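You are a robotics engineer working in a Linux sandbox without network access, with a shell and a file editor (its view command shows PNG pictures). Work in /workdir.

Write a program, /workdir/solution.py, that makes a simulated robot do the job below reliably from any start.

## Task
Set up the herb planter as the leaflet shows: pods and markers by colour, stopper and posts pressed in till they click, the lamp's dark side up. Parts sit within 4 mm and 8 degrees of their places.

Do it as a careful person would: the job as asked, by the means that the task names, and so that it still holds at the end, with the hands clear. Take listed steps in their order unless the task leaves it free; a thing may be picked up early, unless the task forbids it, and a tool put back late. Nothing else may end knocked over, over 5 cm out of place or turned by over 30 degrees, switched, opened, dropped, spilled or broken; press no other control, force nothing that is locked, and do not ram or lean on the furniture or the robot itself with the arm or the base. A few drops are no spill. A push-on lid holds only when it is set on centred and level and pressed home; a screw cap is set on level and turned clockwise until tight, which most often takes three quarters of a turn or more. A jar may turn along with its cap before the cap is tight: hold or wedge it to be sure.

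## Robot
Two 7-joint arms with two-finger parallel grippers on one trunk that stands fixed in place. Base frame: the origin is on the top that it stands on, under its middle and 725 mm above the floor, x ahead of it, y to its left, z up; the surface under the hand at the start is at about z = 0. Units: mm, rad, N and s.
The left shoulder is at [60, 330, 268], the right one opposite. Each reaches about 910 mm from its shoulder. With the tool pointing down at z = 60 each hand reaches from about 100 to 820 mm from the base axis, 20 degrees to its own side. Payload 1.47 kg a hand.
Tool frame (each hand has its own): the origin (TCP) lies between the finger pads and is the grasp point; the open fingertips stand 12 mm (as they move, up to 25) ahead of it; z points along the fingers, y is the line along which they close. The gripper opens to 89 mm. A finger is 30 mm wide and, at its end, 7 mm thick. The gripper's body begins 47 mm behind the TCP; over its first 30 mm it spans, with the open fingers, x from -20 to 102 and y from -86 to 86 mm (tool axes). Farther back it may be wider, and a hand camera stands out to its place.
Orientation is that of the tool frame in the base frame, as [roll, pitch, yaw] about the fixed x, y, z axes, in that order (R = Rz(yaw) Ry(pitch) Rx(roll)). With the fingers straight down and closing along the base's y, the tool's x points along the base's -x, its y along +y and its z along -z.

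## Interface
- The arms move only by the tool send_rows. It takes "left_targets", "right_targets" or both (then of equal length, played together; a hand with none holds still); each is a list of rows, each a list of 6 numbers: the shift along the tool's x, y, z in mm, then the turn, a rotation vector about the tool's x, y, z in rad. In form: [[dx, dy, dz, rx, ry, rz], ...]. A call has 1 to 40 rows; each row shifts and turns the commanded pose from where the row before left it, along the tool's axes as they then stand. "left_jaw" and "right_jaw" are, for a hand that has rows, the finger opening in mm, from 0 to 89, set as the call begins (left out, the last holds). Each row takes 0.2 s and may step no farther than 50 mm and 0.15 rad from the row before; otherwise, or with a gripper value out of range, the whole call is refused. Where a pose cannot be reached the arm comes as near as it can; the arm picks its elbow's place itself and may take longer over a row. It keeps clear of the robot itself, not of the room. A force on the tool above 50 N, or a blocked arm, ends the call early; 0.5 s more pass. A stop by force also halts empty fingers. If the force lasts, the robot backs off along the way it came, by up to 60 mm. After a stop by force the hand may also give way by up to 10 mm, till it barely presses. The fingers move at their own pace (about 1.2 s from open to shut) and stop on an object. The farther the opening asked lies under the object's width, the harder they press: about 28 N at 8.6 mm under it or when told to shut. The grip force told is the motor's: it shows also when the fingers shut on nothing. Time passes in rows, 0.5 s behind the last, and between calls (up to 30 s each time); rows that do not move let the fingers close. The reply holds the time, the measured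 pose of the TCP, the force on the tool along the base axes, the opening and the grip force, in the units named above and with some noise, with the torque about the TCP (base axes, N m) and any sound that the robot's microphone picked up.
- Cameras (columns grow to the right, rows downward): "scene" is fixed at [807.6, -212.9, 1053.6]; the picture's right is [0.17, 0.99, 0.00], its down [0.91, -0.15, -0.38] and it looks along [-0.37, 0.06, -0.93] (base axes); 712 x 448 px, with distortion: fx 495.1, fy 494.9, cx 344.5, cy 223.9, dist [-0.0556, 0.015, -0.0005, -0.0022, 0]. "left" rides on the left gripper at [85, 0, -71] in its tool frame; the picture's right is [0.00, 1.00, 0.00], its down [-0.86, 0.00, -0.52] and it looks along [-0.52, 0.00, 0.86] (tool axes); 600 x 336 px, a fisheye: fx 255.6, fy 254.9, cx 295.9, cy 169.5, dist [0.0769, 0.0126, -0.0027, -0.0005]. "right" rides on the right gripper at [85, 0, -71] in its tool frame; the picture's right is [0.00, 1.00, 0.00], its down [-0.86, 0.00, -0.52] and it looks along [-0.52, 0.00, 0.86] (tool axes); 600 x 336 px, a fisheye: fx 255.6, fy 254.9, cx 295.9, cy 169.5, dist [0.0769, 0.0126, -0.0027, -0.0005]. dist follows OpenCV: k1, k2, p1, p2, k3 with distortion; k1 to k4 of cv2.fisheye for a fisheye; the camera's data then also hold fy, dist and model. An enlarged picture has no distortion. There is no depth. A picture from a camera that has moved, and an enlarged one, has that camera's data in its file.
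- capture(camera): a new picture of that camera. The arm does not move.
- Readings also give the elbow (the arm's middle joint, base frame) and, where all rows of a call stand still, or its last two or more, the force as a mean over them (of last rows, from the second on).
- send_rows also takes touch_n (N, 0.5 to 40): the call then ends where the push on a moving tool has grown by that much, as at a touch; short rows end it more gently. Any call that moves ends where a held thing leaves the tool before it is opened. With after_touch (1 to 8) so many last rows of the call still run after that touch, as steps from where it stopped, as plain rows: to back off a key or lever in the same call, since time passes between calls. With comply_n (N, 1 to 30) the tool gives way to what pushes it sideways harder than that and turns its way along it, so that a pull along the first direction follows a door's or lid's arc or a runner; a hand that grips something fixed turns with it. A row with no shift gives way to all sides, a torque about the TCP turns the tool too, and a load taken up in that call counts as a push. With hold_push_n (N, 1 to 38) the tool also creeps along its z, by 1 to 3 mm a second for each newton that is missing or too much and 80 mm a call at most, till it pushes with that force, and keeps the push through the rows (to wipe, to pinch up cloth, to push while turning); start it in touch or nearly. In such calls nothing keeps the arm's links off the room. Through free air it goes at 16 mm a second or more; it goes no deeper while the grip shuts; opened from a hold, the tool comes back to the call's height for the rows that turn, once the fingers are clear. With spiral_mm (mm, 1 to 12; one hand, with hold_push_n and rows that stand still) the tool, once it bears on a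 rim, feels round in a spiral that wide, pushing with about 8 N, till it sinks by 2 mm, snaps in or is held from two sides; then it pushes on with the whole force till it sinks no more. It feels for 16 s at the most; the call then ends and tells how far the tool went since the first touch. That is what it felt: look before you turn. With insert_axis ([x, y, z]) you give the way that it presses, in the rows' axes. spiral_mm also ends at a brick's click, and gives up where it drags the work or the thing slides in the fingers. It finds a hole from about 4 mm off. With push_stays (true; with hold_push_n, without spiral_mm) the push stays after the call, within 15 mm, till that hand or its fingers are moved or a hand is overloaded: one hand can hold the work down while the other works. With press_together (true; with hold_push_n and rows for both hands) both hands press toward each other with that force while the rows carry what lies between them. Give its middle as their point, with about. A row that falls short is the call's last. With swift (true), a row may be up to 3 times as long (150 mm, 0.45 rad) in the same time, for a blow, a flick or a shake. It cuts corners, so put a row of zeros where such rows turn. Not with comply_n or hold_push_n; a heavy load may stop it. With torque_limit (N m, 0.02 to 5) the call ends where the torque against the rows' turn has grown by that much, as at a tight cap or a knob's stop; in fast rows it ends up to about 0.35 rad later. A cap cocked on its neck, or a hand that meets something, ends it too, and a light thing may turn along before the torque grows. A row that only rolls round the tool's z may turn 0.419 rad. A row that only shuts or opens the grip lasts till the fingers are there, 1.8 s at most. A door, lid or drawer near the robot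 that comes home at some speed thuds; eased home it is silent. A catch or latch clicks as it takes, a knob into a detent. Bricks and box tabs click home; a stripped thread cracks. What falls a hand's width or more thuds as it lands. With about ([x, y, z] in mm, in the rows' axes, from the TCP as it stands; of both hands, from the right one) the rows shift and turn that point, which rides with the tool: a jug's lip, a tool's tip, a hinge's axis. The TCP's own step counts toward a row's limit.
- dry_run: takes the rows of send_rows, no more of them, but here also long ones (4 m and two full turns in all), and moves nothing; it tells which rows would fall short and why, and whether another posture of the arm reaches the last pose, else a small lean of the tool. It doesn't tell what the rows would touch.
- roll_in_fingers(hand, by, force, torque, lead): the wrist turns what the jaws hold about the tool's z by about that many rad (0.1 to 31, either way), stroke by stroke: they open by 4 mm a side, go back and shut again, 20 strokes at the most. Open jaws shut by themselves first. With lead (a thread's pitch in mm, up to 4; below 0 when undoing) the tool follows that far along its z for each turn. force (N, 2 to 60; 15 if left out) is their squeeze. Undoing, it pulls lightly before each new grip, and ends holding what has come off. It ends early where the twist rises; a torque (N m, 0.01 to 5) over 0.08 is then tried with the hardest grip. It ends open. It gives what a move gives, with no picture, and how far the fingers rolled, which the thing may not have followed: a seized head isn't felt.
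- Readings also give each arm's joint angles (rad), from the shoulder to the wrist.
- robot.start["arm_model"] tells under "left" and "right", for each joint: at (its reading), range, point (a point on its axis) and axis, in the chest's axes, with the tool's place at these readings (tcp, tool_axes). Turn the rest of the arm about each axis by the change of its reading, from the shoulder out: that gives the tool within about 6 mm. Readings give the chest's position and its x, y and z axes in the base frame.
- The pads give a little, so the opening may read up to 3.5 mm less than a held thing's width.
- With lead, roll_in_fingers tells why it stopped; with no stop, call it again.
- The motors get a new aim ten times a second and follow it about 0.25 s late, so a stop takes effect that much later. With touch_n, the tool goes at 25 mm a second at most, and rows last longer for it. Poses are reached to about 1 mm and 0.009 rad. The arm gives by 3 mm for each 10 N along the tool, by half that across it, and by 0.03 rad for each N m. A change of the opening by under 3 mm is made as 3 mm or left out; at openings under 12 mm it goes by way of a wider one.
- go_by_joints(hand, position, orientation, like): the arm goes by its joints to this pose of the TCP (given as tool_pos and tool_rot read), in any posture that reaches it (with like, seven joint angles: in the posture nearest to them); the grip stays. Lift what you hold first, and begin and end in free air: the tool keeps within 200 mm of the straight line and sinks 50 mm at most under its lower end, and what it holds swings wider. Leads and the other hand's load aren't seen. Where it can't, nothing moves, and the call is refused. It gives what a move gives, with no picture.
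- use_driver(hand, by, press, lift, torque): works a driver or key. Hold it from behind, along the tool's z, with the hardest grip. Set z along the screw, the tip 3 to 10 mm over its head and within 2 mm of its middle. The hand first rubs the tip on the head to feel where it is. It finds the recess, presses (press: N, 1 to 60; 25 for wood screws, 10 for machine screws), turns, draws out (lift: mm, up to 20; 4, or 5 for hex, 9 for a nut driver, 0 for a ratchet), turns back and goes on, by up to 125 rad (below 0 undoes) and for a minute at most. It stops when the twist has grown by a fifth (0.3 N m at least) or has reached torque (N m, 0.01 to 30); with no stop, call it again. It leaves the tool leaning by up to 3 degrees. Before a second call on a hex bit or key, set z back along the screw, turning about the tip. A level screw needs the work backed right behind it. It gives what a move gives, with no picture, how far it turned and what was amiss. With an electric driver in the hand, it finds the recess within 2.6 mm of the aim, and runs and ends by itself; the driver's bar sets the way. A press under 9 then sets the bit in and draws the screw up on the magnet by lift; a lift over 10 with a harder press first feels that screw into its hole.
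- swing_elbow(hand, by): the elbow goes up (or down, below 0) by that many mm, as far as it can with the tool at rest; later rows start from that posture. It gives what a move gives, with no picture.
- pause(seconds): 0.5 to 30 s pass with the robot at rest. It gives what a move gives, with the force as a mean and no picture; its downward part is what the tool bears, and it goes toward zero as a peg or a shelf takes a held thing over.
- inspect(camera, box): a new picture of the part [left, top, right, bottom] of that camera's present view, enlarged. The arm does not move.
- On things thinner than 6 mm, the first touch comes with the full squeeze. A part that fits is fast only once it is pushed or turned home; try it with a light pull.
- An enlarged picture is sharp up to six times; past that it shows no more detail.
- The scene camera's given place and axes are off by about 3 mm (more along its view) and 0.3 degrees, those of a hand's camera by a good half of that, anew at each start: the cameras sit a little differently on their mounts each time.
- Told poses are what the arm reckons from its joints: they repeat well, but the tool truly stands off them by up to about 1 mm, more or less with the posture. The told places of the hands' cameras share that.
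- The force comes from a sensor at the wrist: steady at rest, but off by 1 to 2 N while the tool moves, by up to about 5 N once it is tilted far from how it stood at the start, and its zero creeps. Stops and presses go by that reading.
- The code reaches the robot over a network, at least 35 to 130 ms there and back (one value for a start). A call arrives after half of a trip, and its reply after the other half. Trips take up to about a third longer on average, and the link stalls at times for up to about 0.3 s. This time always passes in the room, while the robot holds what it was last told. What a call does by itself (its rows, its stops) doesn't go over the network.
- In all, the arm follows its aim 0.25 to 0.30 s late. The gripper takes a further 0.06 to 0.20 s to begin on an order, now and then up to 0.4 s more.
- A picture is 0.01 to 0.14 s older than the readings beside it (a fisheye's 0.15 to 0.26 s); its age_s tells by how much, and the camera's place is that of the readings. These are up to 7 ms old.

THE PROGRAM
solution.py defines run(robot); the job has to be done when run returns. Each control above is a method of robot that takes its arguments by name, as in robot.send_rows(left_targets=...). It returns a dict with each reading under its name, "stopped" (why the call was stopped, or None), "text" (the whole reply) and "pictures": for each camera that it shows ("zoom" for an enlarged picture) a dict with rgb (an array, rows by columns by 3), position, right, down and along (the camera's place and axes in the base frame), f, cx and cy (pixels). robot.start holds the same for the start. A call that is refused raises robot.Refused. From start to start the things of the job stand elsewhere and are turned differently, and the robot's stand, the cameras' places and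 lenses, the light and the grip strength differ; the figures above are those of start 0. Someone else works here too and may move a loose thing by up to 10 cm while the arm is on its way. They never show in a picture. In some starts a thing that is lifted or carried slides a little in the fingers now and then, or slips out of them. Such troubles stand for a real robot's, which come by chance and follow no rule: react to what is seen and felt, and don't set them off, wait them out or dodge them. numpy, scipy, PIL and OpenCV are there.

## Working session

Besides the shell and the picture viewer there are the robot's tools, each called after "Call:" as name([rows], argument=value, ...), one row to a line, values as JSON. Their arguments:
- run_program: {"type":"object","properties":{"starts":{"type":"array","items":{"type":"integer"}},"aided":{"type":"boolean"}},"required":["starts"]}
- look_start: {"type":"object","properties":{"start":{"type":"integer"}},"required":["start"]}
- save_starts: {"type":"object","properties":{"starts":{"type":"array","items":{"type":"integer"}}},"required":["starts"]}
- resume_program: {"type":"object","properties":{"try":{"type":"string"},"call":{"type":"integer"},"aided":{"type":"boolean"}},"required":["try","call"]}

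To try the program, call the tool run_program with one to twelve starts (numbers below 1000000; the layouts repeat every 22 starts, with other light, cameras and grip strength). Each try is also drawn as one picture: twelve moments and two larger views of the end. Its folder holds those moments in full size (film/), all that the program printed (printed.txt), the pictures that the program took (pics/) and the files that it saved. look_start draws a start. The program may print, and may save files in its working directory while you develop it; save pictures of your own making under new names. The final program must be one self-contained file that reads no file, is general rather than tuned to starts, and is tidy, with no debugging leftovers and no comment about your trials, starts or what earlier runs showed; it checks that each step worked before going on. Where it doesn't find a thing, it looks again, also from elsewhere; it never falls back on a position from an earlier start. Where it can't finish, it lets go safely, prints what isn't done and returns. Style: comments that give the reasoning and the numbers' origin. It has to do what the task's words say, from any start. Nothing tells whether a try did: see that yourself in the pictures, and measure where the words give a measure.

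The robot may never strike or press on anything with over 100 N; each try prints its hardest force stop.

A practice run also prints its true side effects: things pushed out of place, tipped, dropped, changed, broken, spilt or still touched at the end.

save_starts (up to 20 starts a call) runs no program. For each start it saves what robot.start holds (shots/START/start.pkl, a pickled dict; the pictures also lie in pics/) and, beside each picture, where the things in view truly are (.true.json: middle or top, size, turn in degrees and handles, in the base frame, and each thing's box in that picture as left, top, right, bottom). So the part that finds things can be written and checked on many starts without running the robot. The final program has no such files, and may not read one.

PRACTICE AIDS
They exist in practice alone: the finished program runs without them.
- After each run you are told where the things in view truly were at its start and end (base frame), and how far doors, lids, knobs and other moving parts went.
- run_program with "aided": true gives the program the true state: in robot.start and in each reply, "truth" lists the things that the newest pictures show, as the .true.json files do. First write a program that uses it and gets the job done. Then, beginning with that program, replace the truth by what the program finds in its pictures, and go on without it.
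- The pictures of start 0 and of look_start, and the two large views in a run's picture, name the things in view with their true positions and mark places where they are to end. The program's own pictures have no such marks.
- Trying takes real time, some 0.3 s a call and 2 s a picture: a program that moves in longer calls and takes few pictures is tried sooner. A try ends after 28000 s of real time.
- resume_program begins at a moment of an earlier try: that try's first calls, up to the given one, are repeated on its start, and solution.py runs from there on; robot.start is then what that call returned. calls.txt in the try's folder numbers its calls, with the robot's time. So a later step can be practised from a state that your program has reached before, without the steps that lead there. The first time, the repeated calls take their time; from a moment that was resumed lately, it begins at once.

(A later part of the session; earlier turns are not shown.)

```bash
cd /workdir && cat src/a_head.py src/c_models.py; cat src/d_vision.py | head -200
```

```text
"""Sets up the herb planter in the leaflet's order: baskets, pods, domes, markers, stopper, posts, lamp.

Every thing has a small model made of boxes, cylinders and the edges that show in a picture. The scene
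camera finds the things, the hand cameras measure them again just before each grasp and each insertion,
and the same models tell which grasps and paths are free. A part that lies or leans is stood up first.
Each part is checked in its place before the next one is fetched.

Lengths are in mm, angles in rad, forces in N. A pose is a 4 x 4 matrix in the base frame.
"""
import itertools
import re
from collections import namedtuple
from contextlib import contextmanager
from functools import lru_cache

import cv2
import numpy as np

# ---------------------------------------------------------------------------------------- the things

# A tone weighs red, green and blue so that a clear step from a thing to what lies round it comes to 1.
# The board is about (215, 145, 100) and the table (200, 150, 75); the coloured tones sum to zero, so
# that shadows and white things hardly count.
TONES = {"green": np.array([-1, 1, 0]) / 40, "purple": np.array([0, -1, 1]) / 45,
         "red": np.array([1, -2, 1]) / 50, "blue": np.array([-1, 0, 1]) / 70,
         "pale": np.array([-0.5, 0, 1]) / 25, "dark": np.array([-1, -1, -1]) / 120,
         "board": np.array([1, -2, 1]) / 20}
PALE_OR_DARK = np.array([TONES["pale"], TONES["dark"]]) * 2.5  # metal mirrors whatever lies round it
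DARK_OR_GREY = np.array([TONES["dark"], TONES["blue"] * 2])  # wood in deep shadow is still brown

# Where to look for a thing: ranges of hue (degrees), saturation and brightness (both 0 to 1).
COLOURS = {"green": ((90, 170), (0.3, 1), (0.2, 1)), "purple": ((255, 315), (0.3, 1), (0.25, 1)),
           "red": ((-15, 11), (0.5, 1), (0.45, 1)), "blue": ((195, 235), (0.5, 1), (0.4, 1)),
           "black": ((-30, 330), (0, 1), (0, 0.26)), "pale": ((-30, 330), (0, 0.33), (0.45, 1)),
           "wood": ((12, 50), (0.35, 0.85), (0.45, 1))}


def edge(point, along, outward, face, other_face, tone):
    """Edge samples as [sample, item, axis]. A sample shows if just one of its two faces is turned to the
    camera; a mark drawn on a surface has one face only. Of a pair of tones, either will do."""
    tones = np.broadcast_to(tone, (2, 3))
    return np.stack(np.broadcast_arrays(point, along, outward, face, other_face, *tones), 1).astype(float)


def radial(angles, r, z=0.0):
    return np.stack([r * np.cos(angles), r * np.sin(angles), np.full(len(angles), z)], 1)


def ring(r, z, tone, face=(0, 1), other_face=(0, 0), outward=(1, 0), at=(0, 0)):
    """A round edge, with a sample every 3 mm; directions are given as (radial, axial)."""
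    a = around(max(12, int(2 * r)))
    return edge(radial(a, r, z) + [*at, 0], radial(a + np.pi / 2, 1), radial(a, *outward),
                radial(a, *face), radial(a, *other_face), tone)


def lathe(profile, tone, spacing=3):
    """The outline of a turned body; its profile is a list of (radius, height) from the bottom up."""
    profile = np.array(profile, float)
    steps = np.diff(profile, axis=0)
    faces = unit(steps[:, ::-1] * [1, -1])
    edges = [ring(r, z, tone, below, above, below + above)
             for (r, z), below, above in zip(profile[1:], faces, faces[1:])]
    a, half_facet = around(36), np.pi / 36
    for start, step, face in zip(profile, steps, faces):
        count = int(step[1] / spacing)
        for share in (np.arange(count) + 0.5) / max(count, 1):
            edges.append(edge(radial(a, *(start + share * step)), radial(a, *unit(step)), radial(a, *face),
                              radial(a - half_facet, *face), radial(a + half_facet, *face), tone))
    return np.vstack(edges)


def outline(block, tone, spacing):
    """The outline of a box. One without height is a patch drawn on a level surface."""
    middle, half, edges = block.poses[0, :3, 3], block.half[0], []
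    for (a, b, along), sign_a, sign_b in itertools.product(((X, Z, Y), (Y, Z, X), (X, Y, Z)), (-1, 1), (-1, 1)):
        count = int(2 * half @ along / spacing)
        shares = np.linspace(-1, 1, 2 * count + 1)[1::2, None]
        points = middle + half * (sign_a * a + sign_b * b + shares * along)
        if half[2] > 0:
            edges.append(edge(points, along, sign_a * a + sign_b * b, sign_a * a, sign_b * b, tone))
        elif sign_b > 0:
            edges.append(edge(points, along, sign_a * a, Z, 0 * Z, tone))
    return np.vstack(edges)


class Shape:
    """What a thing looks like. Its origin is the middle of its underside.

    `spot` is a point that shows in `colour`, `grain` the step of a search for it. A part that stands in
    a holder has a second shape, `with_holder`.
    """

    def __init__(self, name, solids, edges, colour=None, spot=(0, 0, 0), grain=3.0):
        self.name, self.solids = name, solids
        self.edges = self.edges_from_afar = self.edges_on_planter = np.vstack(edges)
        self.colour, self.spot, self.grain = colour, np.array(spot, float), grain
        self.points = np.vstack(solids.surfaces(2.5 * grain))
        self.size = np.ptp(self.points, axis=0)
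        self.middle = self.points.min(0) + self.size / 2
        self.is_round = solids.is_round.all()
        self.holder, self.with_holder, self.bare = Solids(), self, self

    def held_by(self, holder, edges=(), above=0.0):
        self.holder = holder
        shown = self.edges[self.edges[:, 0, 2] >= above]
        self.with_holder = Shape(self.name, self.solids + holder, [shown, *edges], self.colour, self.spot, self.grain)
        self.with_holder.bare, self.with_holder.middle = self, self.middle
        return self


def in_brass_ring(shape, radius):
    profile = [(0, 0), (radius, 0), (radius, 20), (0, 20)]
    return shape.held_by(cylinder(radius, 0, 20), [lathe(profile, [-TONES["board"] * 2, TONES["dark"] * 2.5])], above=22)


def pod(colour):
    tone = TONES[colour]
    edges = [lathe([(0, 0), (16, 0), (18, 2), (18, 37)], TONES["dark"]),
             lathe([(17.8, 38), (17.8, 46), (17, 48), (0, 48)], tone),
             ring(17.8, 38, tone, face=(1, 0), outward=(0, -1)), ring(5, 48, -tone)]
    return Shape(colour + " pod", cylinder(18, 0, 48), edges, colour, (0, 0, 44))


def marker(colour):
    plate = box((-16, 16), (-3, 3), (60, 80))
    edges = [outline(box((-15.7, 15.7), (-2.3, 2.3), (60.3, 79.7)), TONES[colour], 3),  # its edges are rounded
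             lathe([(0, 0), (2, 0), (2.9, 1), (2.9, 58)], TONES[colour])]
    return in_brass_ring(Shape(colour + " marker", plate + cylinder(3, 0, 60), edges, colour, (0, 0, 70), 2.0), 8.7)


# All sizes are measured in enlarged pictures. The planter's x runs along it, its y to its back.
BOARD_TOP, PLANTER_TOP = 12.0, 60.0
WELLS = [(-70, -12), (0, -12), (70, -12)]
MARKER_HOLES = [(-35, 30), (35, 30), (105, 30)]
POST_HOLES = [(-134, 22), (134, 22)]
FILLER = (-128, -22)
HOLES = [(at, r) for places, r in ((WELLS, 22.7), (MARKER_HOLES, 3.5), (POST_HOLES, 8.3), ([FILLER], 11.2))
         for at in places]
HERBS = ("green", "purple", "red")

PLANTER = Shape("planter", box((-150, 150), (-45, 45), (0, PLANTER_TOP)),
                [outline(box((-150, 150), (-45, 45), (30, PLANTER_TOP)), TONES["pale"] / 1.5, 10),
                 *[ring(r, PLANTER_TOP, TONES["dark"] * 1.5, at=at) for at, r in HOLES]],
                "pale", (0, 28, PLANTER_TOP), 6.0)
BOARD_BOX = box((-340, 340), (-150, 150), (0, BOARD_TOP))
BOARD = Shape("board", BOARD_BOX, [outline(BOARD_BOX, TONES["board"], 15)], grain=10.0)
SHEET = box((-210, 210), (5.5, 304.5), (-2, 0))
LEAFLET_SLOPE = np.pi / 3
LEAFLET_FOOT = box((-210, 210), (0, 190), (0, 6)).moved(pose(R=turn(-LEAFLET_SLOPE * X)))
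LEAFLET = Shape("leaflet", SHEET + LEAFLET_FOOT, [outline(SHEET, TONES["pale"] / 2, 12)], grain=8.0)
PATCH = Shape("patch of the table", cylinder(110, 0, 30), [np.zeros((0, 7, 3))], grain=12.0)  # fills a hand's view

BASKET = Shape("basket", cylinder(22, 0, 44),
               [lathe([(0, 0), (20, 0), (22, 2), (22, 44), (0, 44)], DARK_OR_GREY),
                ring(19, 42, TONES["dark"] * 6)], "black", (0, 0, 22))
PODS = {colour: pod(colour) for colour in HERBS}
DOME_PROFILE = [(0, 0), (25.7, 0), (25.7, 33), (22.5, 37), (0, 37)]
DOME = Shape("dome", cylinder(26, 0, 37),
             [lathe(DOME_PROFILE, TONES["pale"] * 3),
              lathe([(0, 0), (23.2, 0), (23.2, 34), (0, 34)], TONES["pale"] * 2)], "pale", (0, 0, 30))
# From afar the two faces of its clear wall blur into one outline; against the white planter it looks grey.
DOME.edges_from_afar = lathe([(0, 0), (24.1, 0), (24.1, 33), (22, 36), (0, 36)], TONES["pale"] * 1.5)
DOME.edges_on_planter = lathe(DOME_PROFILE, [TONES["pale"] * 3, TONES["dark"] * 5])
MARKERS = {colour: marker(colour) for colour in HERBS}
STOPPER = Shape("stopper", cylinder(15, 10, 20) + cylinder(11, 0, 10),
                [lathe([(0, 10), (15, 10), (15, 18), (13, 20), (0, 20)], TONES["blue"] * 1.5),
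                 lathe([(0, 0), (10, 0), (11, 1), (11, 9)], TONES["blue"] * 1.5)], "blue", (0, 0, 15))
POST = in_brass_ring(Shape("post", cylinder(8, 0, 120) + cylinder(4.9, 120, 134),
                           [lathe([(0, 0), (7, 0), (8, 1), (8, 120), (0, 120)], PALE_OR_DARK, 7),
                            lathe([(4.9, 124), (4.9, 132), (3.3, 134), (0, 134)], PALE_OR_DARK),
                            ring(8, 120, TONES["pale"] * 2)], "pale", (0, 0, 124), 2.5), 14)
LAMP_BOX = box((-148, 148), (-18, 18), (0, 12.5))
LAMP_STANDS = box((-97, -83), (-30, 30), (-40, 0)) + box((83, 97), (-30, 30), (-40, 0))
LAMP = Shape("lamp", LAMP_BOX,
             [outline(LAMP_BOX, TONES["pale"] / 1.5, 8),
              outline(box((-110, 110), (-11.9, 11.9), (13, 13)), TONES["dark"] / 2, 5),
              *[ring(5.4, 12.5, TONES["dark"] * 1.5, at=(x, 0)) for x, _ in POST_HOLES]],
             "pale", (0, 15, 12.5), 4.0).held_by(LAMP_STANDS)  # sought by its frame, as glare can whiten the panel


class Thing:
    """A shape at a pose; `seat` is its place on the planter once it has been put there."""

    def __init__(self, shape, T):
        self.shape, self.pose, self.seat = shape, T, None

    @property
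    def kind(self):
        return self.shape.bare

    @property
    def middle(self):
        return apply(self.pose, self.shape.middle)

    @property
    def solids(self):
        return self.shape.solids.moved(self.pose)

    @property
    def tilt(self):
        return angle(self.pose[:3, 2], Z)

    def margin(self, points):
        """How far inside its outline the points lie, seen from above."""
        return (self.shape.size[:2] / 2 - np.abs(apply(inverse(self.pose), points)[..., :2])).min(-1)


# ---------------------------------------------------------------------------------------- seeing

# How far a fit may move a pose (standard deviations along and about the three axes).
STANDING = np.array([30, 30, 0.03, 0.0003, 0.0003, 0.3])
LOOSE = np.array([30, 30, 2.0, 0.3, 0.3, 0.3])
FREE = np.array([30, 30, 30, 0.3, 0.3, 0.3])
UNMOVED = np.array([1.5, 1.5, 0.7, 0.002, 0.002, 0.01])


def camera_pose(picture):
    return pose(picture["position"], np.array([picture["right"], picture["down"], picture["along"]], float).T)


class View:
    """An enlarged picture (these have no distortion), with the solids of the robot that hide parts of it."""

    def __init__(self, picture, mount_error, robot_solids):
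        self.image = cv2.GaussianBlur(np.asarray(picture["rgb"], np.float32), (0, 0), 0.8)
        self.told = camera_pose(picture)
        self.camera = self.told @ mount_error
        self.focal, self.centre = picture["f"], np.array([picture["cx"], picture["cy"]])
        self.robot_solids = robot_solids

    @property
    def eye(self):
        return self.camera[:3, 3]

    def pixels(self, points):
        local = (points - self.eye) @ self.camera[:3, :3]
        return local[..., :2] * (self.focal / np.maximum(local[..., 2:], 1)) + self.centre

    def border(self, points):
        """How many pixels inside the picture the points lie."""
        pixels = self.pixels(points)
        return np.minimum(pixels, self.image.shape[1::-1] - pixels).min(-1)

    def at_height(self, pixels, z):
        rays = np.c_[(pixels - self.centre) / self.focal, np.ones(len(pixels))] @ self.camera[:3, :3].T
        return self.eye + rays * (z - self.eye[2]) / np.minimum(rays[:, 2:], -0.01)

    def pixel_size(self, point):
        return max(1.0, (point - self.eye) @ self.camera[:3, 2]) / self.focal

    def colours(self, points):
        """The colours at a table of points."""
        return cv2.remap(self.image, self.pixels(points).astype(np.float32), None, cv2.INTER_LINEAR,
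                         borderMode=cv2.BORDER_REPLICATE)

    def colours_when_shifted(self, points, shifts):
        """The same as [point, shift]. Searches spend their time here, hence the single precision."""
        points, shifts = (np.float32(v @ self.camera[:3, :3]).T for v in (points - self.eye, shifts))
        x, y, z = points[:, :, None] + np.ascontiguousarray(shifts)[:, None]
        scale, (cx, cy) = float(self.focal) / z, self.centre.tolist()
        return cv2.remap(self.image, x * scale + cx, y * scale + cy, cv2.INTER_NEAREST,
                         borderMode=cv2.BORDER_REPLICATE)

    def mask(self, colour):
        hsv = cv2.cvtColor(self.image / 255, cv2.COLOR_RGB2HSV)
        hsv[..., 0] = (hsv[..., 0] + 30) % 360 - 30
        return cv2.inRange(hsv, *np.array(COLOURS[colour], float).T) > 0

    def edges(self, shape, T, others):
        """The edge samples that show: their points, the directions out across them, and their tones."""
        pixel = self.pixel_size(apply(T, shape.middle))
        near = shape.edges if T[2, 3] < PLANTER_TOP else shape.edges_on_planter
        edges = near if pixel < 0.55 else shape.edges_from_afar
        sight = unit(apply(inverse(T), self.eye) - edges[:, 0])
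        facing = np.einsum("nij,nj->ni", edges[:, 3:5], sight)
        shown = np.where(edges[:, 4].any(1), (facing[:, 0] > 0) != (facing[:, 1] > 0), facing[:, 0] > 0.2)
        edges, sight = edges[shown], sight[shown]
        across = unit(np.cross(edges[:, 1], sight))
        across *= np.sign((across * edges[:, 2]).sum(1, keepdims=True))
        points = apply(T, edges[:, 0])
        # Other things are taken a little larger, so that their own edges are not mistaken for these.
        shown = (self.border(points) > 4) & ~(others + self.robot_solids).hide(points, self.eye, -3 * pixel)
        if len(shape.solids.half) > 1:
            shown &= ~shape.solids.moved(T).hide(points, self.eye, shrink=1.1)
        return points[shown], across[shown] @ T[:3, :3].T, edges[shown, 5:].transpose(0, 2, 1)

    def offsets(self, shape, T, others, reach):
        """Looks across each edge sample for its step in tone, up to `reach` mm or 3 pixels away.

        Gives the samples' points and directions, how far out the step lies, how clear it is (0 to 1),
        and how exact such an offset is.
        """
        points, across, tones = self.edges(shape, T, others)
        pixel = self.pixel_size(apply(T, shape.middle))
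        noise = max(0.35, 0.7 * pixel)
        if len(points) == 0:
            return points, across, np.zeros(0), np.zeros(0), noise
        step = 0.7 * pixel
        reach = max(reach, 3 * pixel)
        count = int(reach / step) + 3
        out = np.arange(-count, count + 1) * step
        profile = self.colours(points[:, None] + out[:, None] * across[:, None]) @ tones
        drop = (profile[:, :-4] - profile[:, 4:]).max(2)
        before, here, after, out = drop[:, :-2], drop[:, 1:-1], drop[:, 2:], out[3:-3]
        clear = np.clip(here, 0, 1.5) * ((here >= before) & (here > after))
        best = np.arange(len(points)), (clear * (1 - 0.5 * (out / reach) ** 2)).argmax(1)
        bend = np.minimum(before[best] - 2 * here[best] + after[best], -1e-6)
        offset = out[best[1]] + step * np.clip(0.5 * (before[best] - after[best]) / bend, -0.5, 0.5)
        return points, across, offset, np.clip(1.25 * clear[best] - 0.25, 0, 1), noise

    def agreement(self, shape, T, known):
        """The share of the edges found at pose T; those that only tell of the `known` direction do not count."""
        _, across, offsets, clear, _ = self.offsets(shape, T, Solids(), 2.0)
        weights = np.minimum(1, 3 - 3 * (across @ known) ** 2)
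        return weights @ (clear * np.exp(-0.5 * (offsets / 0.9) ** 2)) / (weights.sum() + 0.5)


class Fit(Thing):
    """A shape's pose, moved from a guess until its edges lie on those in the views.

    `freedom` holds the guess's standard deviations, in the axes and about the origin of `frame`.
    Afterwards `share` is the part of the edges that was found, and `evidence` adds up found less
    missing samples, so that of two poses the one that explains more of the picture wins.
    """

    def __init__(self, shape, guess, views, others, freedom, frame=None, reach=5.0):
        frame = pose(apply(guess, shape.middle)) if frame is None else frame
        axes, change = frame[:3, :3], np.zeros(6)
        super().__init__(shape, guess)
        for reach in np.geomspace(reach, 1.5, 5):
            rows, offsets, clear, noise = [], [], [], []
            for view in views:
                points, across, *found = view.offsets(shape, self.pose, others, reach)
                arms = apply(inverse(frame), points) - change[:3]
                rows.append(np.c_[across @ axes, np.cross(arms, across @ axes), np.ones(len(points))])
                for pile, values in zip((offsets, clear, noise), found):
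                    pile.append(np.broadcast_to(values, len(points)))
            rows, offsets, clear, noise = (np.concatenate(pile) for pile in (rows, offsets, clear, noise))
            # Blur and light swell an outline a little; a seventh unknown keeps that from passing for nearness.
            step = robust_step(rows, offsets, clear / noise ** 2, np.maximum(noise, reach / 4),
                               [*freedom, 0.2], np.r_[change, 0])
            change += step[:6]
            self.pose = frame @ pose(change[:3], turn(change[3:])) @ inverse(frame) @ guess
        found = clear * np.exp(-0.5 * ((offsets - rows @ step) / (1.5 * noise)) ** 2)
        self.samples = len(found)
        self.share, self.evidence = found.sum() / max(len(found), 12), (found - 0.5).sum()
        # A cylinder's outline is much the same either way up, so a fallen pose has to be clearly better.
        self.merit = self.evidence - (0.04 * self.samples + 3) * max(0.0, self.tilt - 0.6)


def robust_step(rows, offsets, weights, scale, freedom, change):
    """A least squares step in which offsets far beyond `scale` count little."""
    step, prior = np.zeros(len(change)), 1 / np.asarray(freedom) ** 2
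    for widen in (3, 1.5, 1, 1):
        # Neighbouring samples share their errors, so about four of them count as one.
        w = weights / 4 / (1 + ((offsets - rows @ step) / (2 * widen * scale)) ** 2) ** 2
        step = np.linalg.solve((rows.T * w) @ rows + np.diag(prior), rows.T @ (w * offsets) - prior * change)
    return step


def best_shift(shape, T, shifts, view, others):
    """Tries pose T at each of the shifts, by the step in tone across some of its edge samples."""
    points, across, tones = view.edges(shape, T, others)
    if len(points) < 8:
        return -np.inf, T
    some = np.linspace(0, len(points) - 1, min(len(points), 48)).astype(int)
    probe = 0.8 * shape.grain * across[some]
    inside, outside = (view.colours_when_shifted(points[some] + side * probe, shifts) for side in (-1, 1))
    steps = (inside - outside) @ tones[some].astype(np.float32)
    scores = np.tanh(0.7 * np.maximum(steps[..., 0], steps[..., 1])).mean(0)
    return scores.max(), shifted(T, shifts[scores.argmax()])


def best_fit(shape, guesses, views, others, freedom, count=4, frame=None):
    """Fits the best few of the (score, pose) guesses and keeps the one with the most evidence."""
    guesses = sorted(guesses, key=lambda guess: -guess[0])[:count]
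    fits = [Fit(shape, T, views, others, freedom, frame, 2 * shape.grain) for _, T in guesses]
    return max(fits, key=lambda fit: fit.merit)


def find_in_fingers(kind, T, pads, view):
    """The pose of a part that was last at T. Its weight can draw it down along the pads or turn it about them."""
    closing = pads[:3, 1]
    down = unit(closing * closing[2] - Z)

    def slid(way, by):
        return shifted(pads @ pose(R=turn(by * Y)) @ inverse(pads) @ T, way * down)

    def worth(change):
        """One picture leaves much open, so a change has to show the more clearly the larger it is."""
        way, by = change
        doubt = 0.1 * (way > 0) + 0.004 * way + 0.1 * (abs(by) > 0.02) + 0.5 * abs(by)
        return view.agreement(kind, slid(way, by), closing) - doubt

    turns = np.arange(-20, 21) * 0.015
    guess = slid(*max(itertools.product(np.arange(0, 21, 1.5), turns[::1 if kind.size[2] > 60 else 2]), key=worth))
    return Fit(kind, guess, [view], Solids(), [0.3, 0.2, 0.4, 0.003, 0.01, 0.003], pads, 2)


def find_in_seat(kind, home, views, others):
    """The pose of a part that has been put at `home`: there, unless a raised or tipped pose fits clearly better."""
    there = Fit(kind, home, views, others, [1.0, 1.0, 0.7, 0.015, 0.015, 0.03])
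    pivot = home @ pose(12 * Z)
    tipped = [pivot @ pose(-12 * Z, turn(lean)) for lean in radial(around(6), min(0.2, 12 / kind.size.max()))]
    guesses = [(0, T) for T in tipped + [shifted(home, z * Z) for z in (0, 5, 10, 15, 25)]]
    other = best_fit(kind, guesses, views, others, [0.7, 0.7, 3, 0.1, 0.1, 0.2], len(guesses), pivot)
    return other if other.share > there.share + 0.15 else there
```

```bash
cd /workdir && sed -n 200,440p src/d_vision.py
```

```text
    return other if other.share > there.share + 0.15 else there


def turns_about_z(shape, R=np.eye(3), span=2 * np.pi):
    """R turned about the vertical in steps that move the shape's ends by about two grains."""
    if shape.is_round and abs(R[2, 2]) > 0.99:
        return [R]
    count = int(np.ceil(span * shape.size.max() / 2 / (2.5 * shape.grain)))
    return [turn(a * Z) @ R for a in np.arange(count) * span / count]


def blobs(view, mask, spacing):
    """The pixels of each patch of a mask, thinned out to about `spacing` mm."""
    # Highlights, lettering and a pod's seed hole leave gaps of up to 14 mm in a patch.
    gap = int(7 / view.pixel_size(view.at_height(view.centre[None], 40)[0])) * 2 + 1
    mask = cv2.erode(cv2.dilate(mask.astype(np.uint8), np.ones((gap + 4, gap + 4))), np.ones((gap, gap)))
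    count, labels, stats, middles = cv2.connectedComponentsWithStats(mask)
    for label in range(1, count):
        left, top, width, height, area = stats[label]
        step = spacing / view.pixel_size(view.at_height(middles[[label]], 40)[0])
        grid = np.mgrid[left:left + width - 1:step, top:top + height - 1:step].reshape(2, -1).T
        grid = grid[labels[grid[:, 1].round().astype(int), grid[:, 0].round().astype(int)] == label]
        if len(grid) >= 6 and area > 50:
            yield grid


def find_planter(view):
    seeds = [view.at_height(pixels, BOARD_TOP + PLANTER_TOP) for pixels in blobs(view, view.mask("pale"), 6)]
    seeds = [places[(places[:, 0] > 0) & (norm(places, axis=1) < 1000)] for places in seeds]
    guesses = [best_shift(PLANTER, pose(places.mean(0) - R @ PLANTER.spot, R), places - places.mean(0), view, Solids())
               for places in seeds if len(places) > 150 for R in turns_about_z(PLANTER)]
    return best_fit(PLANTER, guesses, [view], Solids(), STANDING, 8) if guesses else None


def find_around(shape, centre, reach, turns, view, others):
    """Looks for a large thing at all places within `reach` of a point."""
    steps = np.arange(-reach, reach + 1, shape.grain)
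    shifts = np.array(list(itertools.product(steps, steps, [0.0])))
    guesses = [best_shift(shape, pose(centre, R), shifts, view, others) for R in turns]
    return best_fit(shape, guesses, [view], others, STANDING)


def calibrate(views, planter, others, camera_freedom, planter_freedom):
    """How a camera sits on its mount, and the planter's pose, from views of the planter."""
    change, start = np.zeros(12), planter
    for reach in (12, 8, 5, 3, 2, 1.5, 1.5):
        mount_error = pose(change[:3], turn(change[3:6]))
        planter = pose(start[:3, 3] + change[6:9], turn(change[9:]) @ start[:3, :3])
        rows, offsets, weights = [], [], []
        for view in views:
            view.camera = view.told @ mount_error
            points, across, offset, clear, noise = view.offsets(PLANTER, planter, others, reach)
            axes = view.camera[:3, :3]
            rows.append(np.c_[-across @ axes, -np.cross(points - view.eye, across) @ axes,
                              across, np.cross(points - planter[:3, 3], across)])
            offsets.append(offset)
            weights.append(clear / noise ** 2)
        change += robust_step(*map(np.concatenate, (rows, offsets, weights)), reach / 4,
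                              np.r_[camera_freedom, planter_freedom], change)
    return mount_error, planter


KIT = {LAMP: 1, BASKET: 3, **dict.fromkeys(PODS.values(), 1), STOPPER: 1, **dict.fromkeys(MARKERS.values(), 1),
       DOME: 3, POST: 2}
TABLE = box((-1500, 1500), (-1500, 1500), (-200, 0))
MAST = cylinder(62, 0, 210) + cylinder(30, 210, 1000)
SURE, LIKELY, DOUBTFUL = 0.75, 0.5, 0.4  # shares of a part's edges that have to be found


class World:
    """What is known to stand on the table."""

    def __init__(self, planter, board, leaflet, table_outline):
        self.planter, self.board, self.leaflet, self.table_outline = planter, board, leaflet, table_outline
        self.parts, self.empty_holders = [], []
        self.vanished = []  # parts that were not where they should have been
        self.dropped = set()  # kinds of which one has left the fingers, and may now lie anywhere

    def solids(self, *without):
        things = [self.planter, self.leaflet, *self.parts]
        holders = sum((seat.kind.holder.moved(seat.pose) for seat in self.empty_holders), MAST)
        return sum((thing.solids for thing in things if thing not in without), holders)

    def missing(self, kind):
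        return KIT[kind] - sum(part.kind is kind for part in self.parts)

    def forget(self, part):
        self.parts.remove(part)
        self.vanished.append(part)

    def move_planter(self, T):
        self.planter.pose = T
        for part in self.parts:
            if part.seat:
                part.pose = part.seat.pose

    def on_table(self, points, margin):
        corners = self.table_outline
        inward = unit(np.cross(Z, np.roll(corners, -1, 0) - corners))
        return (points @ inward.T - (corners * inward).sum(1)).min(1) > margin

    def work_area(self):
        """Points 30 mm apart, just above the board and the table round it."""
        places = np.array(list(itertools.product(range(0, 1001, 30), range(-900, 901, 30), [30.0])))
        return places[self.on_table(places, -30) & (self.board.margin(places) > -260)]

    def places(self, kind, view, pixels, height):
        """The points that the pixels show, if they lie at this height above whatever a part can rest on."""
        places = view.at_height(pixels, height)
        for support in [self.board] + [self.planter] * (kind in self.dropped):
            higher = view.at_height(pixels, height + support.pose[2, 3] + support.shape.size[2])
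            places = np.where(support.margin(higher)[:, None] > 0, higher, places)
        return places

    def guesses(self, shape, R, view, pixels, others, level=True):
        """For each turn of R about the vertical, the best of the places where the pixels could show the shape."""
        height = shape.spot @ R[2] - (shape.points @ R[2]).min()
        if shape is not shape.bare:
            places = view.at_height(pixels, BOARD_TOP + height)
        elif level:
            places = self.places(shape, view, pixels, height)
        else:
            places = view.at_height(pixels, height)
            places = places[np.abs(self.board.margin(places) + 15) < 25]
        if len(places) == 0:
            return []
        middle = places[np.argmin(norm(places - places.mean(0), axis=1))]
        return [best_shift(shape, pose(middle - R @ shape.spot, R), places - middle, view, others)
                for R in turns_about_z(shape, R, np.pi if R[2, 2] > 0.99 else 2 * np.pi)]

    def standing(self, kind, views, pixels, others):
        shape = kind.with_holder
        return best_fit(shape, self.guesses(shape, np.eye(3), views[0], pixels, others), views, others, STANDING)

    def anyhow(self, kind, views, pixels, others):
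        """The best reading of some pixels of the first view as a part that stands, leans or lies."""
        standing = self.standing(kind, views, pixels, others)
        squat = kind.with_holder is kind
        if not squat and kind not in self.dropped:  # any long edge would pass for a lying post
            return standing
        tilts = (0, np.pi / 2, np.pi) if squat else (0,) if kind is LAMP else (np.pi / 2,)
        guesses = [guess for tilt in tilts for guess in self.guesses(kind, turn(tilt * X), views[0], pixels, others)]
        if squat:  # half on the board, half on the table
            guesses += self.guesses(kind, turn(0.38 * X), views[0], pixels, others, level=False)
        loose = best_fit(kind, guesses, views, others, LOOSE, 10)
        nearly_standing = loose.tilt < 0.15 and abs(loose.middle[2] - standing.middle[2]) < 4
        return standing if standing.merit > loose.merit - (20 if nearly_standing else 4) else loose

    def unexplained(self, kind, view, pixels, others):
        """Those of the pixels that lie over the table, in reach, and do not show a known thing."""
        places = self.places(kind, view, pixels, kind.spot[2] - kind.with_holder.points[:, 2].min())
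        keep = self.on_table(places, -60) & (norm(places, axis=1) < 1150)
        keep[keep] = ~(others + view.robot_solids).hide(places[keep], view.eye, shrink=-3.0)
        return pixels[keep]

    def patches(self, kind, views):
        """The patches in a part's colour, each from a view that shows it well; large ones are cut up."""
        for view in views:
            for pixels in blobs(view, view.mask(kind.colour), kind.grain):
                pixels = self.unexplained(kind, view, pixels, self.solids())
                if len(pixels) < 6:
                    continue
                places = view.at_height(pixels, BOARD_TOP + kind.spot[2]) - (kind.spot - kind.middle)
                central = view.border(places) >= np.max([other.border(places) for other in views], 0)
                cells = (places - places.min(0))[:, :2] // max(90, kind.size[0]) @ [1, 100]
                for cell in np.unique(cells[central]):
                    yield view, pixels[cells == cell]

    def plausible(self, part):
        """Enough of a found part has to show, its holder has to be on the board, and it has to have room."""
        core = apply(part.pose, 0.8 * part.kind.points + 0.2 * part.kind.middle)
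        return (part.samples >= 24 + 12 * min(part.tilt, 1)
                and (part.shape is part.kind or self.board.margin(part.middle) > 0)
                and all(other.solids.clearance(core) > -1 for other in (self.planter, self.leaflet, *self.parts)))

    def search(self, views, disproved=()):
        """Adds the missing parts that the views show: first those that surely stand, then the others."""
        for read, enough in ((self.standing, SURE), (self.anyhow, LIKELY)):
            for kind in filter(self.missing, KIT):
                found = [(read(kind, [view], pixels, self.solids()), view, pixels)
                         for view, pixels in self.patches(kind, views)]
                while found and self.missing(kind):
                    found.sort(key=lambda entry: entry[0].merit + 0.2 * entry[0].samples)  # half hidden ones last
                    part, view, pixels = found.pop()
                    seen_before = any(old.kind is kind and norm(old.middle - part.middle) < 10 for old in disproved)
                    if part.share > enough and not seen_before and self.plausible(part):
                        self.parts.append(part)
                        rest = self.unexplained(kind, view, pixels, self.solids())
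                        if len(rest) >= 6:
                            found.append((read(kind, [view], rest, self.solids()), view, rest))

    def update(self, whole, tiles, held):
        """Follows the planter if it has moved, drops the parts that are gone and seeks the missing ones."""
        planter, others = self.planter, self.solids(self.planter)
        if Fit(PLANTER, planter.pose, tiles, others, UNMOVED).share < SURE:
            found = find_around(PLANTER, planter.pose[:3, 3], 130, turns_about_z(PLANTER), whole, Solids())
            if found.merit > Fit(PLANTER, planter.pose, [whole], Solids(), UNMOVED).merit + 5:
                self.move_planter(found.pose)
        for part in [part for part in self.parts if not part.seat and part not in held]:
            found = Fit(part.shape, part.pose, tiles, self.solids(part), UNMOVED)
            if found.samples >= 24 and found.share < LIKELY:
                self.parts.remove(part)
        self.search(tiles, disproved=self.vanished)


def find_world(view):
    """The planter, the board under it, the leaflet behind that, and the table's outline; None if unsure."""
    planter = find_planter(view)
    if planter is None or planter.share < LIKELY:
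        return None
    board = find_around(BOARD, planter.middle * [1, 1, 0], 200, turns_about_z(BOARD, span=np.pi), view, planter.solids)
    if board.pose[:3, 1] @ board.middle > 0:
        board.pose = board.pose @ pose(R=turn(np.pi * Z))  # its y now points to the robot's side
    turns = [board.pose[:3, :3] @ turn(a * Z) @ turn(LEAFLET_SLOPE * X) for a in np.arange(-0.6, 0.61, 0.05)]
    leaflet = find_around(LEAFLET, apply(board.pose, [0, 220, 0]), 250, turns, view, planter.solids)
    wood = cv2.morphologyEx(view.mask("wood").astype(np.uint8), cv2.MORPH_OPEN, np.ones((5, 5), np.uint8))
    contour = max(cv2.findContours(wood, cv2.RETR_EXTERNAL, cv2.CHAIN_APPROX_SIMPLE)[0], key=cv2.contourArea)
    hull = cv2.convexHull(view.at_height(contour[:, 0], 0)[:, :2].astype(np.float32))[:, 0]
    return World(planter, board, leaflet, np.c_[hull, np.zeros(len(hull))])


def read_leaflet(leaflet, view):
    """The herbs' colours, counted from the stopper, in the panel "from above" at the sheet's lower right."""
    panel = np.stack(np.meshgrid(np.arange(10, 200.0), np.arange(16, 81.0), [0.0]), -1)[:, :, 0]
    picture = view.colours(apply(leaflet.pose, panel))
    hue, saturation, brightness = cv2.split(cv2.cvtColor(picture / np.percentile(picture, 80, (0, 1)).astype(np.float32),
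                                                         cv2.COLOR_RGB2HSV))  # with the paper taken as white
    along = {}
    for colour in ("blue", *HERBS):
        low, high = COLOURS[colour][0]
        shown = ((hue - low) % 360 < high - low) & (saturation > 0.15) & (brightness > 0.5)
        if shown.sum() < 60:  # each disc covers about 300 square mm
            return None
        along[colour] = np.median(panel[shown, 0])
    return sorted(HERBS, key=lambda herb: abs(along[herb] - along["blue"]))
```

```bash
cd /workdir && cat src/f_planner.py
```

```text
# ---------------------------------------------------------------------------------------- planning

# Each part's width between the pads, and the points (x, z) on it at which it may be held, the best one
# first. The fingertips reach 10 mm past that point; the stopper's 22 leaves them 2 mm above the planter.
GRIPS = {BASKET: (44, [(0, 34), (0, 22), (9, 34), (-9, 34), (0, 10)]),
         DOME: (52, [(0, 24), (9, 24), (-9, 24), (0, 15)]),
         STOPPER: (30, [(0, 22), (0, 14)]), POST: (16, [(0, 100), (0, 65), (0, 45)]),
         LAMP: (36, [(0, 6), (0, 13), (35, 9), (-35, 9), (80, 13), (-80, 13), (95, 13), (-95, 13)]),
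         **dict.fromkeys(PODS.values(), (36, [(0, 40), (0, 24), (9, 40), (-9, 40), (0, 10)])),
         **dict.fromkeys(MARKERS.values(), (6, [(0, 72)]))}
FLAT_MARKER_HOLDS = [(32, 0, 66), (6, 0, 40), (6, 0, 12)]  # (width, x, z): by its plate's edges, or by its stem
PAST = 10.0
WIDER_TO_GRASP, WIDER_TO_RELEASE = (18, 9), 10  # the fingers open less where room is short
WIDE = 80  # so far apart, the fingers hide little from the hand camera
GOOD_ENOUGH = 3.6  # about the cost of a hand that leans by 45 degrees at both ends of a carry, in tight room
STAND_OFF = 75.0  # from so far back the hand camera sees a part whole, clear of the fingers
OVER_ALL = 235.0  # from this height a short part can be carried over the posts
OVER_SEAT = 25.0  # a held part is looked at when it is so far above what it goes into


class Seat:
    """Where a part is to go: a pose in the frame of the thing `on`.

    `depth` is the way from first contact to home. A part that `slides` may be let go once it is a third
    of the way in, as the fingers cannot follow it down; one that `clicks` has to be pressed.
    """

    def __init__(self, kind, on, T, depth=0.0, slides=False, clicks=False):
        self.kind, self.on, self.local, self.depth, self.slides, self.clicks = kind, on, T, depth, slides, clicks
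        self.part, self.awaits_click = None, clicks

    @property
    def pose(self):
        return self.on.pose @ self.local


def leaflet_steps(planter, herbs):
    """The seats in the leaflet's order. The planter's holes are 32 mm deep, the filler's 8 mm."""
    def seats(kinds, places, z, depth, **how):
        return [Seat(kind, planter, pose([*at, z]), depth, **how) for kind, at in zip(kinds, places)]

    return (seats([BASKET] * 3, WELLS, 28, 32, slides=True)
            + seats([PODS[herb] for herb in herbs], WELLS, 32, 40, slides=True)  # on the basket's floor
            + seats([DOME] * 3, WELLS, PLANTER_TOP, 20)
            + seats([MARKERS[herb] for herb in herbs], MARKER_HOLES, 28, 32)
            + seats([STOPPER], [FILLER], 52, 8, clicks=True)
            + seats([POST] * 2, POST_HOLES, 28, 32, clicks=True)
            + seats([LAMP], [np.mean(POST_HOLES, 0)], 148, 14))  # on the posts' shoulders


# A pose for one arm's tool, what it costs, and whatever else goes with it.
Choice = namedtuple("Choice", "cost arm tool detail")
NO_CHOICE = Choice(np.inf, None, None, None)
Grip = namedtuple("Grip", "tool width")  # the tool's pose in the part's frame, and the width between the pads
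Move = namedtuple("Move", "part seat grip opening")


def backed(T, distance):
    return shifted(T, -distance * T[:3, 2])


def lean_cost(lean):
    return 1.2 * lean ** 2 + 0.3 * lean


def like_turns(kind):
    """The turns about its z that leave a part as it was; a marker has its name on both sides."""
    return around(24 if kind.is_round else 2)


def grips(part):
    """Yields the ways to hold a part, each with its cost and the angle between the hand's axis and the part's."""
    kind, lying = part.kind, abs(part.pose[2, 2]) < 0.5
    flat = lying and kind in MARKERS.values()
    holds = FLAT_MARKER_HOLDS if flat else [(GRIPS[kind][0], x, z) for x, z in GRIPS[kind][1]]
    leans = sorted(np.arange(-11, 13) * np.pi / 12, key=lambda lean: abs(abs(lean) - part.tilt / 2))
    floor = (kind.points @ part.pose[2, :3]).min() + 1.2
    for (rank, (width, x, z)), lean in itertools.product(enumerate(holds), leans):
        tool = backed(pose([x, 0, z], DOWN @ turn(lean * Y)), fingertip(width) - PAST)
        if part.tilt > 1:  # the hold moves up till the fingertips' corners clear what the part rests on
            up = turn(-np.sign(lean) * part.tilt * Y) @ Z
            corners = apply(tool, [[side, 0, fingertip(width)] for side in (-16, 16)])
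            tool = shifted(tool, max(0.0, floor - (corners @ up).min()) * up)
        yield Grip(pose(R=turn(flat * np.pi / 2 * Z)) @ tool, width), 0.4 * min(rank, 1) + 0.05 * rank, abs(lean)
    if lying and kind.size[2] <= 80:  # by its ends it cannot be stood up, but it can be taken out of a gap
        width = round(kind.size[2])
        tool = pose(kind.middle, turn(np.pi / 2 * X))
        for R in (np.eye(3), turn(np.pi * Z)):
            yield Grip(backed(tool @ pose(R=R), fingertip(width) - min(5, kind.size[1] / 2 - 1.2)), width), 0.6, np.pi / 2


def cheapest(choices, extra_cost, bound=np.inf):
    """The best choice under `bound`. `extra_cost` is slow, so it is asked only where it can matter."""
    best = NO_CHOICE
    for choice in sorted(choices, key=lambda choice: choice.cost):
        if choice.cost >= min(bound, best.cost - 0.03):
            break
        cost = choice.cost + extra_cost(choice)
        if cost < min(bound, best.cost):
            best = choice._replace(cost=cost)
    return best


class Planner:
    """Chooses grasps, viewpoints and paths that are in reach and clear of everything known."""

    def __init__(self, world, arms):
        self.world, self.arms = world, arms
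        self.failed = []  # choices that did not work out
        self.unseen = box((-1500, 1500), (-1500, 1500), (0, 150))  # till all parts are found: a post's height

    @contextmanager
    def trying(self, choice):
        """A choice that ends in trouble is remembered, so that another one is tried next time."""
        self.failed.append(choice)
        yield
        self.failed.pop()

    def ground(self):
        return TABLE + self.world.board.solids

    def obstacles(self, arm, *without):
        other = next(other for other in self.arms if other is not arm)
        return self.world.solids(arm.load, *without) + self.unseen + arm.column + other.resting_solids

    def choice(self, arm, T, cost=0.0, detail=None):
        """Costs a tool pose: best is an upright hand, the wrist's roll near its middle, the arm half bent."""
        wrist = T[:3, 3] - WRIST * T[:3, 2] - arm.shoulder
        if T[2, 2] > -0.1 or norm(wrist) > 770:
            return NO_CHOICE
        lean = np.arccos(min(1.0, -T[2, 2]))
        roll = wrap(heading(wrist) - heading(T[:2, 0] + [-T[1, 1], T[0, 1]]))
        stretch = max(0.0, norm(wrist) - 540, 300 - norm(wrist[:2])) / 100
        repeats = sum(old.arm is arm and apart(old.tool, T) < 25 and np.abs(old.tool - T)[:3, :3].max() < 0.3
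                      for old in self.failed)
        return Choice(cost + lean_cost(lean) + 0.01 * roll ** 4 + 0.2 * stretch ** 2 + 2 * repeats,
                      arm, T, detail)

    def strain(self, arm, poses, opening, obstacles):
        """The added cost of tight room at these poses; infinite if the hand would touch or cannot get there."""
        room, points = 15.0, gripper(opening)[1]
        leeway = 2.0 * (points[:, 2:] > 0) * Z  # only the fingertips may come close to what is beneath them
        if any(self.ground().clearance(apply(T, points) + leeway, 5) < 2.3 for T in poses[:2]):
            return np.inf
        for T in poses:
            room = obstacles.clearance(apply(T, points) + leeway, room)
            if room < 2.5:
                return np.inf
        top = shifted(poses[-1], max(0.0, OVER_ALL - poses[-1][2, 3]) * Z)
        for T in (*poses[:3], top):
            joints = arm.posture(T)
            if joints is None or not self.links_clear(arm, joints, obstacles + self.ground(), 14):
                return np.inf
        return 1.5 * (1 - room / 15) ** 2

    def links_clear(self, arm, joints, solids, margin):
        links = arm.links(joints)
        # No camera watches the room behind the robot, so there the elbow stays near the shoulder.
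        if joints[1] < -0.65 + 0.008 * margin and not self.world.on_table(links[4:6], margin - 30).all():
            return False
        solids = solids.only(norm(solids.poses[:, :2, 3] - arm.shoulder[:2], axis=1) > 1)  # not its own column
        return solids.clearance(links, 70) > 48 + margin

    def route(self, arm, goal, opening):
        """The lowest way up, across and down to `goal`. Across, it keeps 20 mm from all things; else 1 mm will do."""
        points = gripper(round(max(opening, arm.opening)))[1]
        if arm.load:
            points = np.vstack([points, apply(arm.load_pose, arm.load.kind.points)])
        solids = self.obstacles(arm) + self.ground()

        def free_part(steps, margin, link_margin):
            for count, (A, B) in enumerate(zip(steps, steps[1:]), 1):
                swept = np.vstack([apply(T, points) for T in between(A.tool, B.tool, 20)])
                if solids.clearance(swept, 21) < margin or not self.links_clear(arm, B.joints, solids, link_margin):
                    return steps[:count]
            return steps

        def free_shaft(T, joints, link_margin):
            """Rising out of a holder, a part is at first within that holder's solid."""
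            room = solids.clearance(apply(T, points))
            return free_part(arm.shaft(T, joints), min(1.0, room - 1) if room > -2 else -40, link_margin)

        up = free_shaft(arm.aim, arm.joints, 0 if self.links_clear(arm, arm.joints, solids, 0) else -40)
        down = free_shaft(goal, arm.posture(goal), 0)
        for floor in sorted(step.tool[2, 3] for step in up + down)[1:] if down else ():
            rise, descent = ([step for step in shaft if step.tool[2, 3] <= floor] or shaft[:1] for shaft in (up, down))
            across = arm.across(rise[-1], descent[-1])
            if len(free_part(rise[-1:] + across, 20, 5)) > len(across):
                return rise, across, descent[::-1]
        return None

    def viewpoint(self, arms, thing, preference=lambda sight: 0.0, rolls=(0.0,)):
        """A pose from which a hand camera sees the thing; `preference` costs the direction from it to the camera."""
        choices, points = [], apply(thing.pose, thing.kind.points)
        others = self.world.solids(thing)
        for arm, distance, lean, yaw in itertools.product(arms, (125, 170, 230), (0, 0.3, 0.6, 0.9), around(12)):
            outward = unit((thing.middle - arm.shoulder) * [1, 1, 0])
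            T = backed(pose(thing.middle, turn(lean * np.cross(outward, Z)) @ turn(yaw * Z) @ DOWN), distance)
            eye = apply(T, arm.camera[:3, 3])
            cost = distance / 300 + 0.3 * (arm.aim is arm.rest) + preference(unit(eye - thing.middle))
            choices.append(self.choice(arm, T, cost, eye))

        def extra_cost(choice):
            poses = [backed(choice.tool, -20) @ pose(R=turn(roll * Z)) for roll in rolls]
            middle = choice.arm.posture(choice.tool)
            if middle is None or abs(middle[6]) + max(rolls) > 2.8:
                return np.inf
            return (3 * others.hide(points, choice.detail).mean()
                    + self.strain(choice.arm, poses, WIDE, self.obstacles(choice.arm)))

        return cheapest(choices, extra_cost)

    def way_out(self, part):
        """The sideways shift, if any, after which the part can rise freely (it may stand partly under the lamp)."""
        points = apply(part.pose, part.kind.points)
        others = self.world.solids(part).near(part.middle, 200)
        least = np.minimum(others.distances(points).min(1) - 1.5, 2.0)
        for shift in [0 * X, *radial(around(12), 10), *radial(around(12), 20), *radial(around(12), 40)]:
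            steps = [shift / 2, shift] + [shift + z * Z for z in (8, 16, 28, 42, 60)]
            if (others.distances(np.vstack([points + step for step in steps])).min(1) > least).all():
                return shift
        return 0 * X

    def pick(self, arm, part, grip, shift, obstacles, bound):
        """The best turn of a grip about the part's axis; its detail is how far to open the fingers."""
        level = heading(part.pose[2, :2]) if part.kind.is_round else 0.0  # at this turn the fingers close level
        choices = [self.choice(arm, part.pose @ pose(R=turn((level + a) * Z)) @ grip.tool) for a in like_turns(part.kind)]
        choices = [choice._replace(cost=choice.cost + 0.5 * i, detail=grip.width + wider)
                   for choice in choices for i, wider in enumerate(WIDER_TO_GRASP)]

        def extra_cost(choice):
            advance = fingertip(grip.width) - fingertip(choice.detail)
            poses = [backed(choice.tool, d) for d in (-advance, STAND_OFF, 45, 20)]
            poses += [shifted(choice.tool, shift + z * Z) for z in (0, 40, 100)]
            return self.strain(arm, poses, choice.detail, obstacles)

        return cheapest(choices, extra_cost, bound)

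    def place(self, arm, grip, seat, obstacles, bound=np.inf):
        """The best tool pose for letting go at the seat; its detail is the part's pose there, in the seat's frame."""
        kind = seat.kind
        opening = grip.width + WIDER_TO_RELEASE
        early = max(0.0, seat.depth + 2.5 - apply(grip.tool, gripper(grip.width)[1])[:, 2].min()) * seat.slides
        if early > 0.67 * seat.depth:
            return NO_CHOICE
        slides = (-POST_SLIDES / 2, -POST_SLIDES) * (kind is POST and seat.clicks)
        ends = [pose(early * Z, turn(a * Z)) for a in like_turns(kind)]
        choices = [self.choice(arm, seat.pose @ end @ grip.tool, early / 50, end) for end in ends]

        def extra_cost(choice):
            over = shifted(choice.tool, (seat.depth - early + OVER_SEAT) * Z)
            poses = [choice.tool, over, backed(choice.tool, STAND_OFF), backed(choice.tool, 25),
                     *[shifted(choice.tool, z * Z) for z in (*slides, 25)], shifted(over, 25 * Z)]
            return self.strain(arm, poses, opening, obstacles) / 2

        return cheapest(choices, extra_cost, bound)

    def press(self, seat):
        """The best tool pose at which the shut fingertips bear on the top of the part in the seat."""
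        aside = 8.0 * (seat.kind is BASKET)  # so that they meet its rim
        top = apply(seat.pose, [0, 0, seat.kind.size[2]])
        poses = [pose(top, turn(yaw * Z) @ DOWN) @ pose([aside, 0, -fingertip(0)]) for yaw in around(24)]
        choices = [self.choice(arm, T, 0.3 * (arm.aim is arm.rest)) for arm in self.arms for T in poses]
        return cheapest(choices, lambda choice: self.strain(choice.arm, [choice.tool], 0,
                                                            self.obstacles(choice.arm, seat.part)))

    def shove(self, part):
        """A place behind the part for the shut fingers; its detail is a push that takes the part into the open."""
        others, points, choices = self.world.solids(part), apply(part.pose, part.kind.points) - part.middle, []
        for a, way in itertools.product(around(16), (50, 100, 170)):
            R = turn((heading(self.world.planter.pose[:, 0]) + a) * Z)  # so that two run along the planter
            track = part.middle + np.outer(np.linspace(0, way, 12), R[:, 0])
            if others.clearance(track, 30) < part.kind.size.min() / 2 - 3 or not self.world.on_table(track, 100)[-1]:
                continue
            cost = (80 - others.clearance(track[-1] + np.outer([20, 50, 80], Z), 80)) / 15 + way / 200
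            behind = (points @ R[:, 0]).min() - 22  # half a finger's width, and some room
            for arm, aside, yaw in itertools.product(self.arms, (0, -9, 9), around(4)):
                T = pose(part.middle + R @ [behind, aside, fingertip(0) - 1], R @ turn(yaw * Z) @ DOWN)
                choices.append(self.choice(arm, T, cost + abs(aside) / 30, way * R[:, 0]))

        def extra_cost(choice):
            poses = [shifted(choice.tool, share * choice.detail + z * Z)
                     for z in (0, 50) for share in (0, 1, 0.2, 0.4, 0.6, 0.8)]
            return self.strain(choice.arm, poses, 0, self.obstacles(choice.arm, part)) / 2

        return cheapest(choices, extra_cost)

    def transfer(self, part, seats, bound=12.0):
        """The best grasp of the part with which it can be put on one of the seats."""
        kind, best, shift = part.kind, NO_CHOICE, self.way_out(part)
        holder = kind.holder.moved(part.pose) if part.shape is not kind else Solids()
        obstacles = {arm: self.obstacles(arm, part) + holder for arm in self.arms}
        for (grip, cost, lean), arm in itertools.product(grips(part), self.arms):
            cost += 0.35 * (arm.aim is arm.rest)
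            at_pick, at_seat = (lean_cost(abs(lean - angle(T[:3, 2], Z))) for T in (part.pose, seats[0].pose))
            if (cost + at_pick + at_seat >= bound
                    or kind.solids.clearance(apply(grip.tool, gripper(grip.width + 10)[1])) < 4):
                continue
            pick = self.pick(arm, part, grip, shift, obstacles[arm], bound - cost - at_seat)
            for seat in seats if pick.arm else ():
                total = cost + pick.cost + self.place(arm, grip, seat, obstacles[arm], bound - cost - pick.cost).cost
                if total < bound:
                    best, bound = pick._replace(cost=total, detail=Move(part, seat, grip, pick.detail)), total - 0.03
        return best

    def free_spots(self, part):
        """Some roomy places on the board or the table, away from their edges; those near the planter first."""
        world = self.world
        spots = apply(world.board.pose, list(itertools.product(range(-560, 561, 20), range(-140, 241, 20), [0])))
        margin = world.board.margin(spots)
        spots[:, 2] = BOARD_TOP * (margin > 0)
        spots = spots[(np.abs(margin + 10) > part.kind.size.max() / 2 + 25) & world.on_table(spots, 75)]
        others = sum((arm.column for arm in self.arms), world.solids(part))
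        room = others.distances(spots + 35 * Z).min(0) - part.kind.size.max() / 2
        worth = np.minimum(room, 70) - 0.1 * norm(spots - world.planter.middle, axis=1)
        chosen = []
        for i in np.argsort(-worth):
            if room[i] > 18 and all(norm(spots[i] - spot) > 90 for spot in chosen):
                chosen.append(spots[i])
        return chosen[:8]

    def rests(self, part, R):
        """Seats on the free spots for the part turned by R."""
        low = (part.kind.points @ R[2]).min()
        board = self.world.board
        return [Seat(part.kind, board, inverse(board.pose) @ pose(spot - R @ part.kind.middle * [1, 1, 0] - low * Z, R))
                for spot in self.free_spots(part)]

    def stands(self, part):
        """Seats other than on the planter where the part can be left upright."""
        if part.kind.with_holder is part.kind:
            return self.rests(part, np.eye(3))
        return [seat for seat in self.world.empty_holders if np.array_equal(seat.kind.size, part.kind.size)
                and all(apart(other.pose, seat.pose) > 8 for other in self.world.parts)]

    def next_move(self, parts, seat):
        """A grasp that takes one of the parts to the seat, or to a place from which it can be taken there."""
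        direct = NO_CHOICE
        for part in sorted(parts, key=lambda part: part.tilt):
            direct = min(direct, self.transfer(part, [seat], min(direct.cost, 8)), key=lambda choice: choice.cost)
        for part in parts if direct.cost > GOOD_ENOUGH and seat.kind is not LAMP else ():
            standing = self.stands(part)
            lying = [self.rests(part, turn(a * Z) @ turn(np.pi / 2 * X))[:4] for a in around(6 if part.tilt > 1 else 0)]
            for rests, then in ((standing, [seat]), (list(itertools.chain(*zip(*lying))), [seat, *standing])):
                first = self.transfer(part, rests, min(direct.cost - 1, 8)) if rests else NO_CHOICE
                if first.arm and part.tilt > 2.2:  # from upside down, lying anyhow is a step ahead
                    return first
                for rest in [first.detail.seat] + rests if first.arm else ():
                    here, part.pose = part.pose, rest.pose
                    onward = self.transfer(part, then, GOOD_ENOUGH)
                    part.pose = here
                    move = self.transfer(part, [rest], first.cost + 1) if onward.arm else NO_CHOICE
                    if move.arm:
                        return move
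        return direct
```

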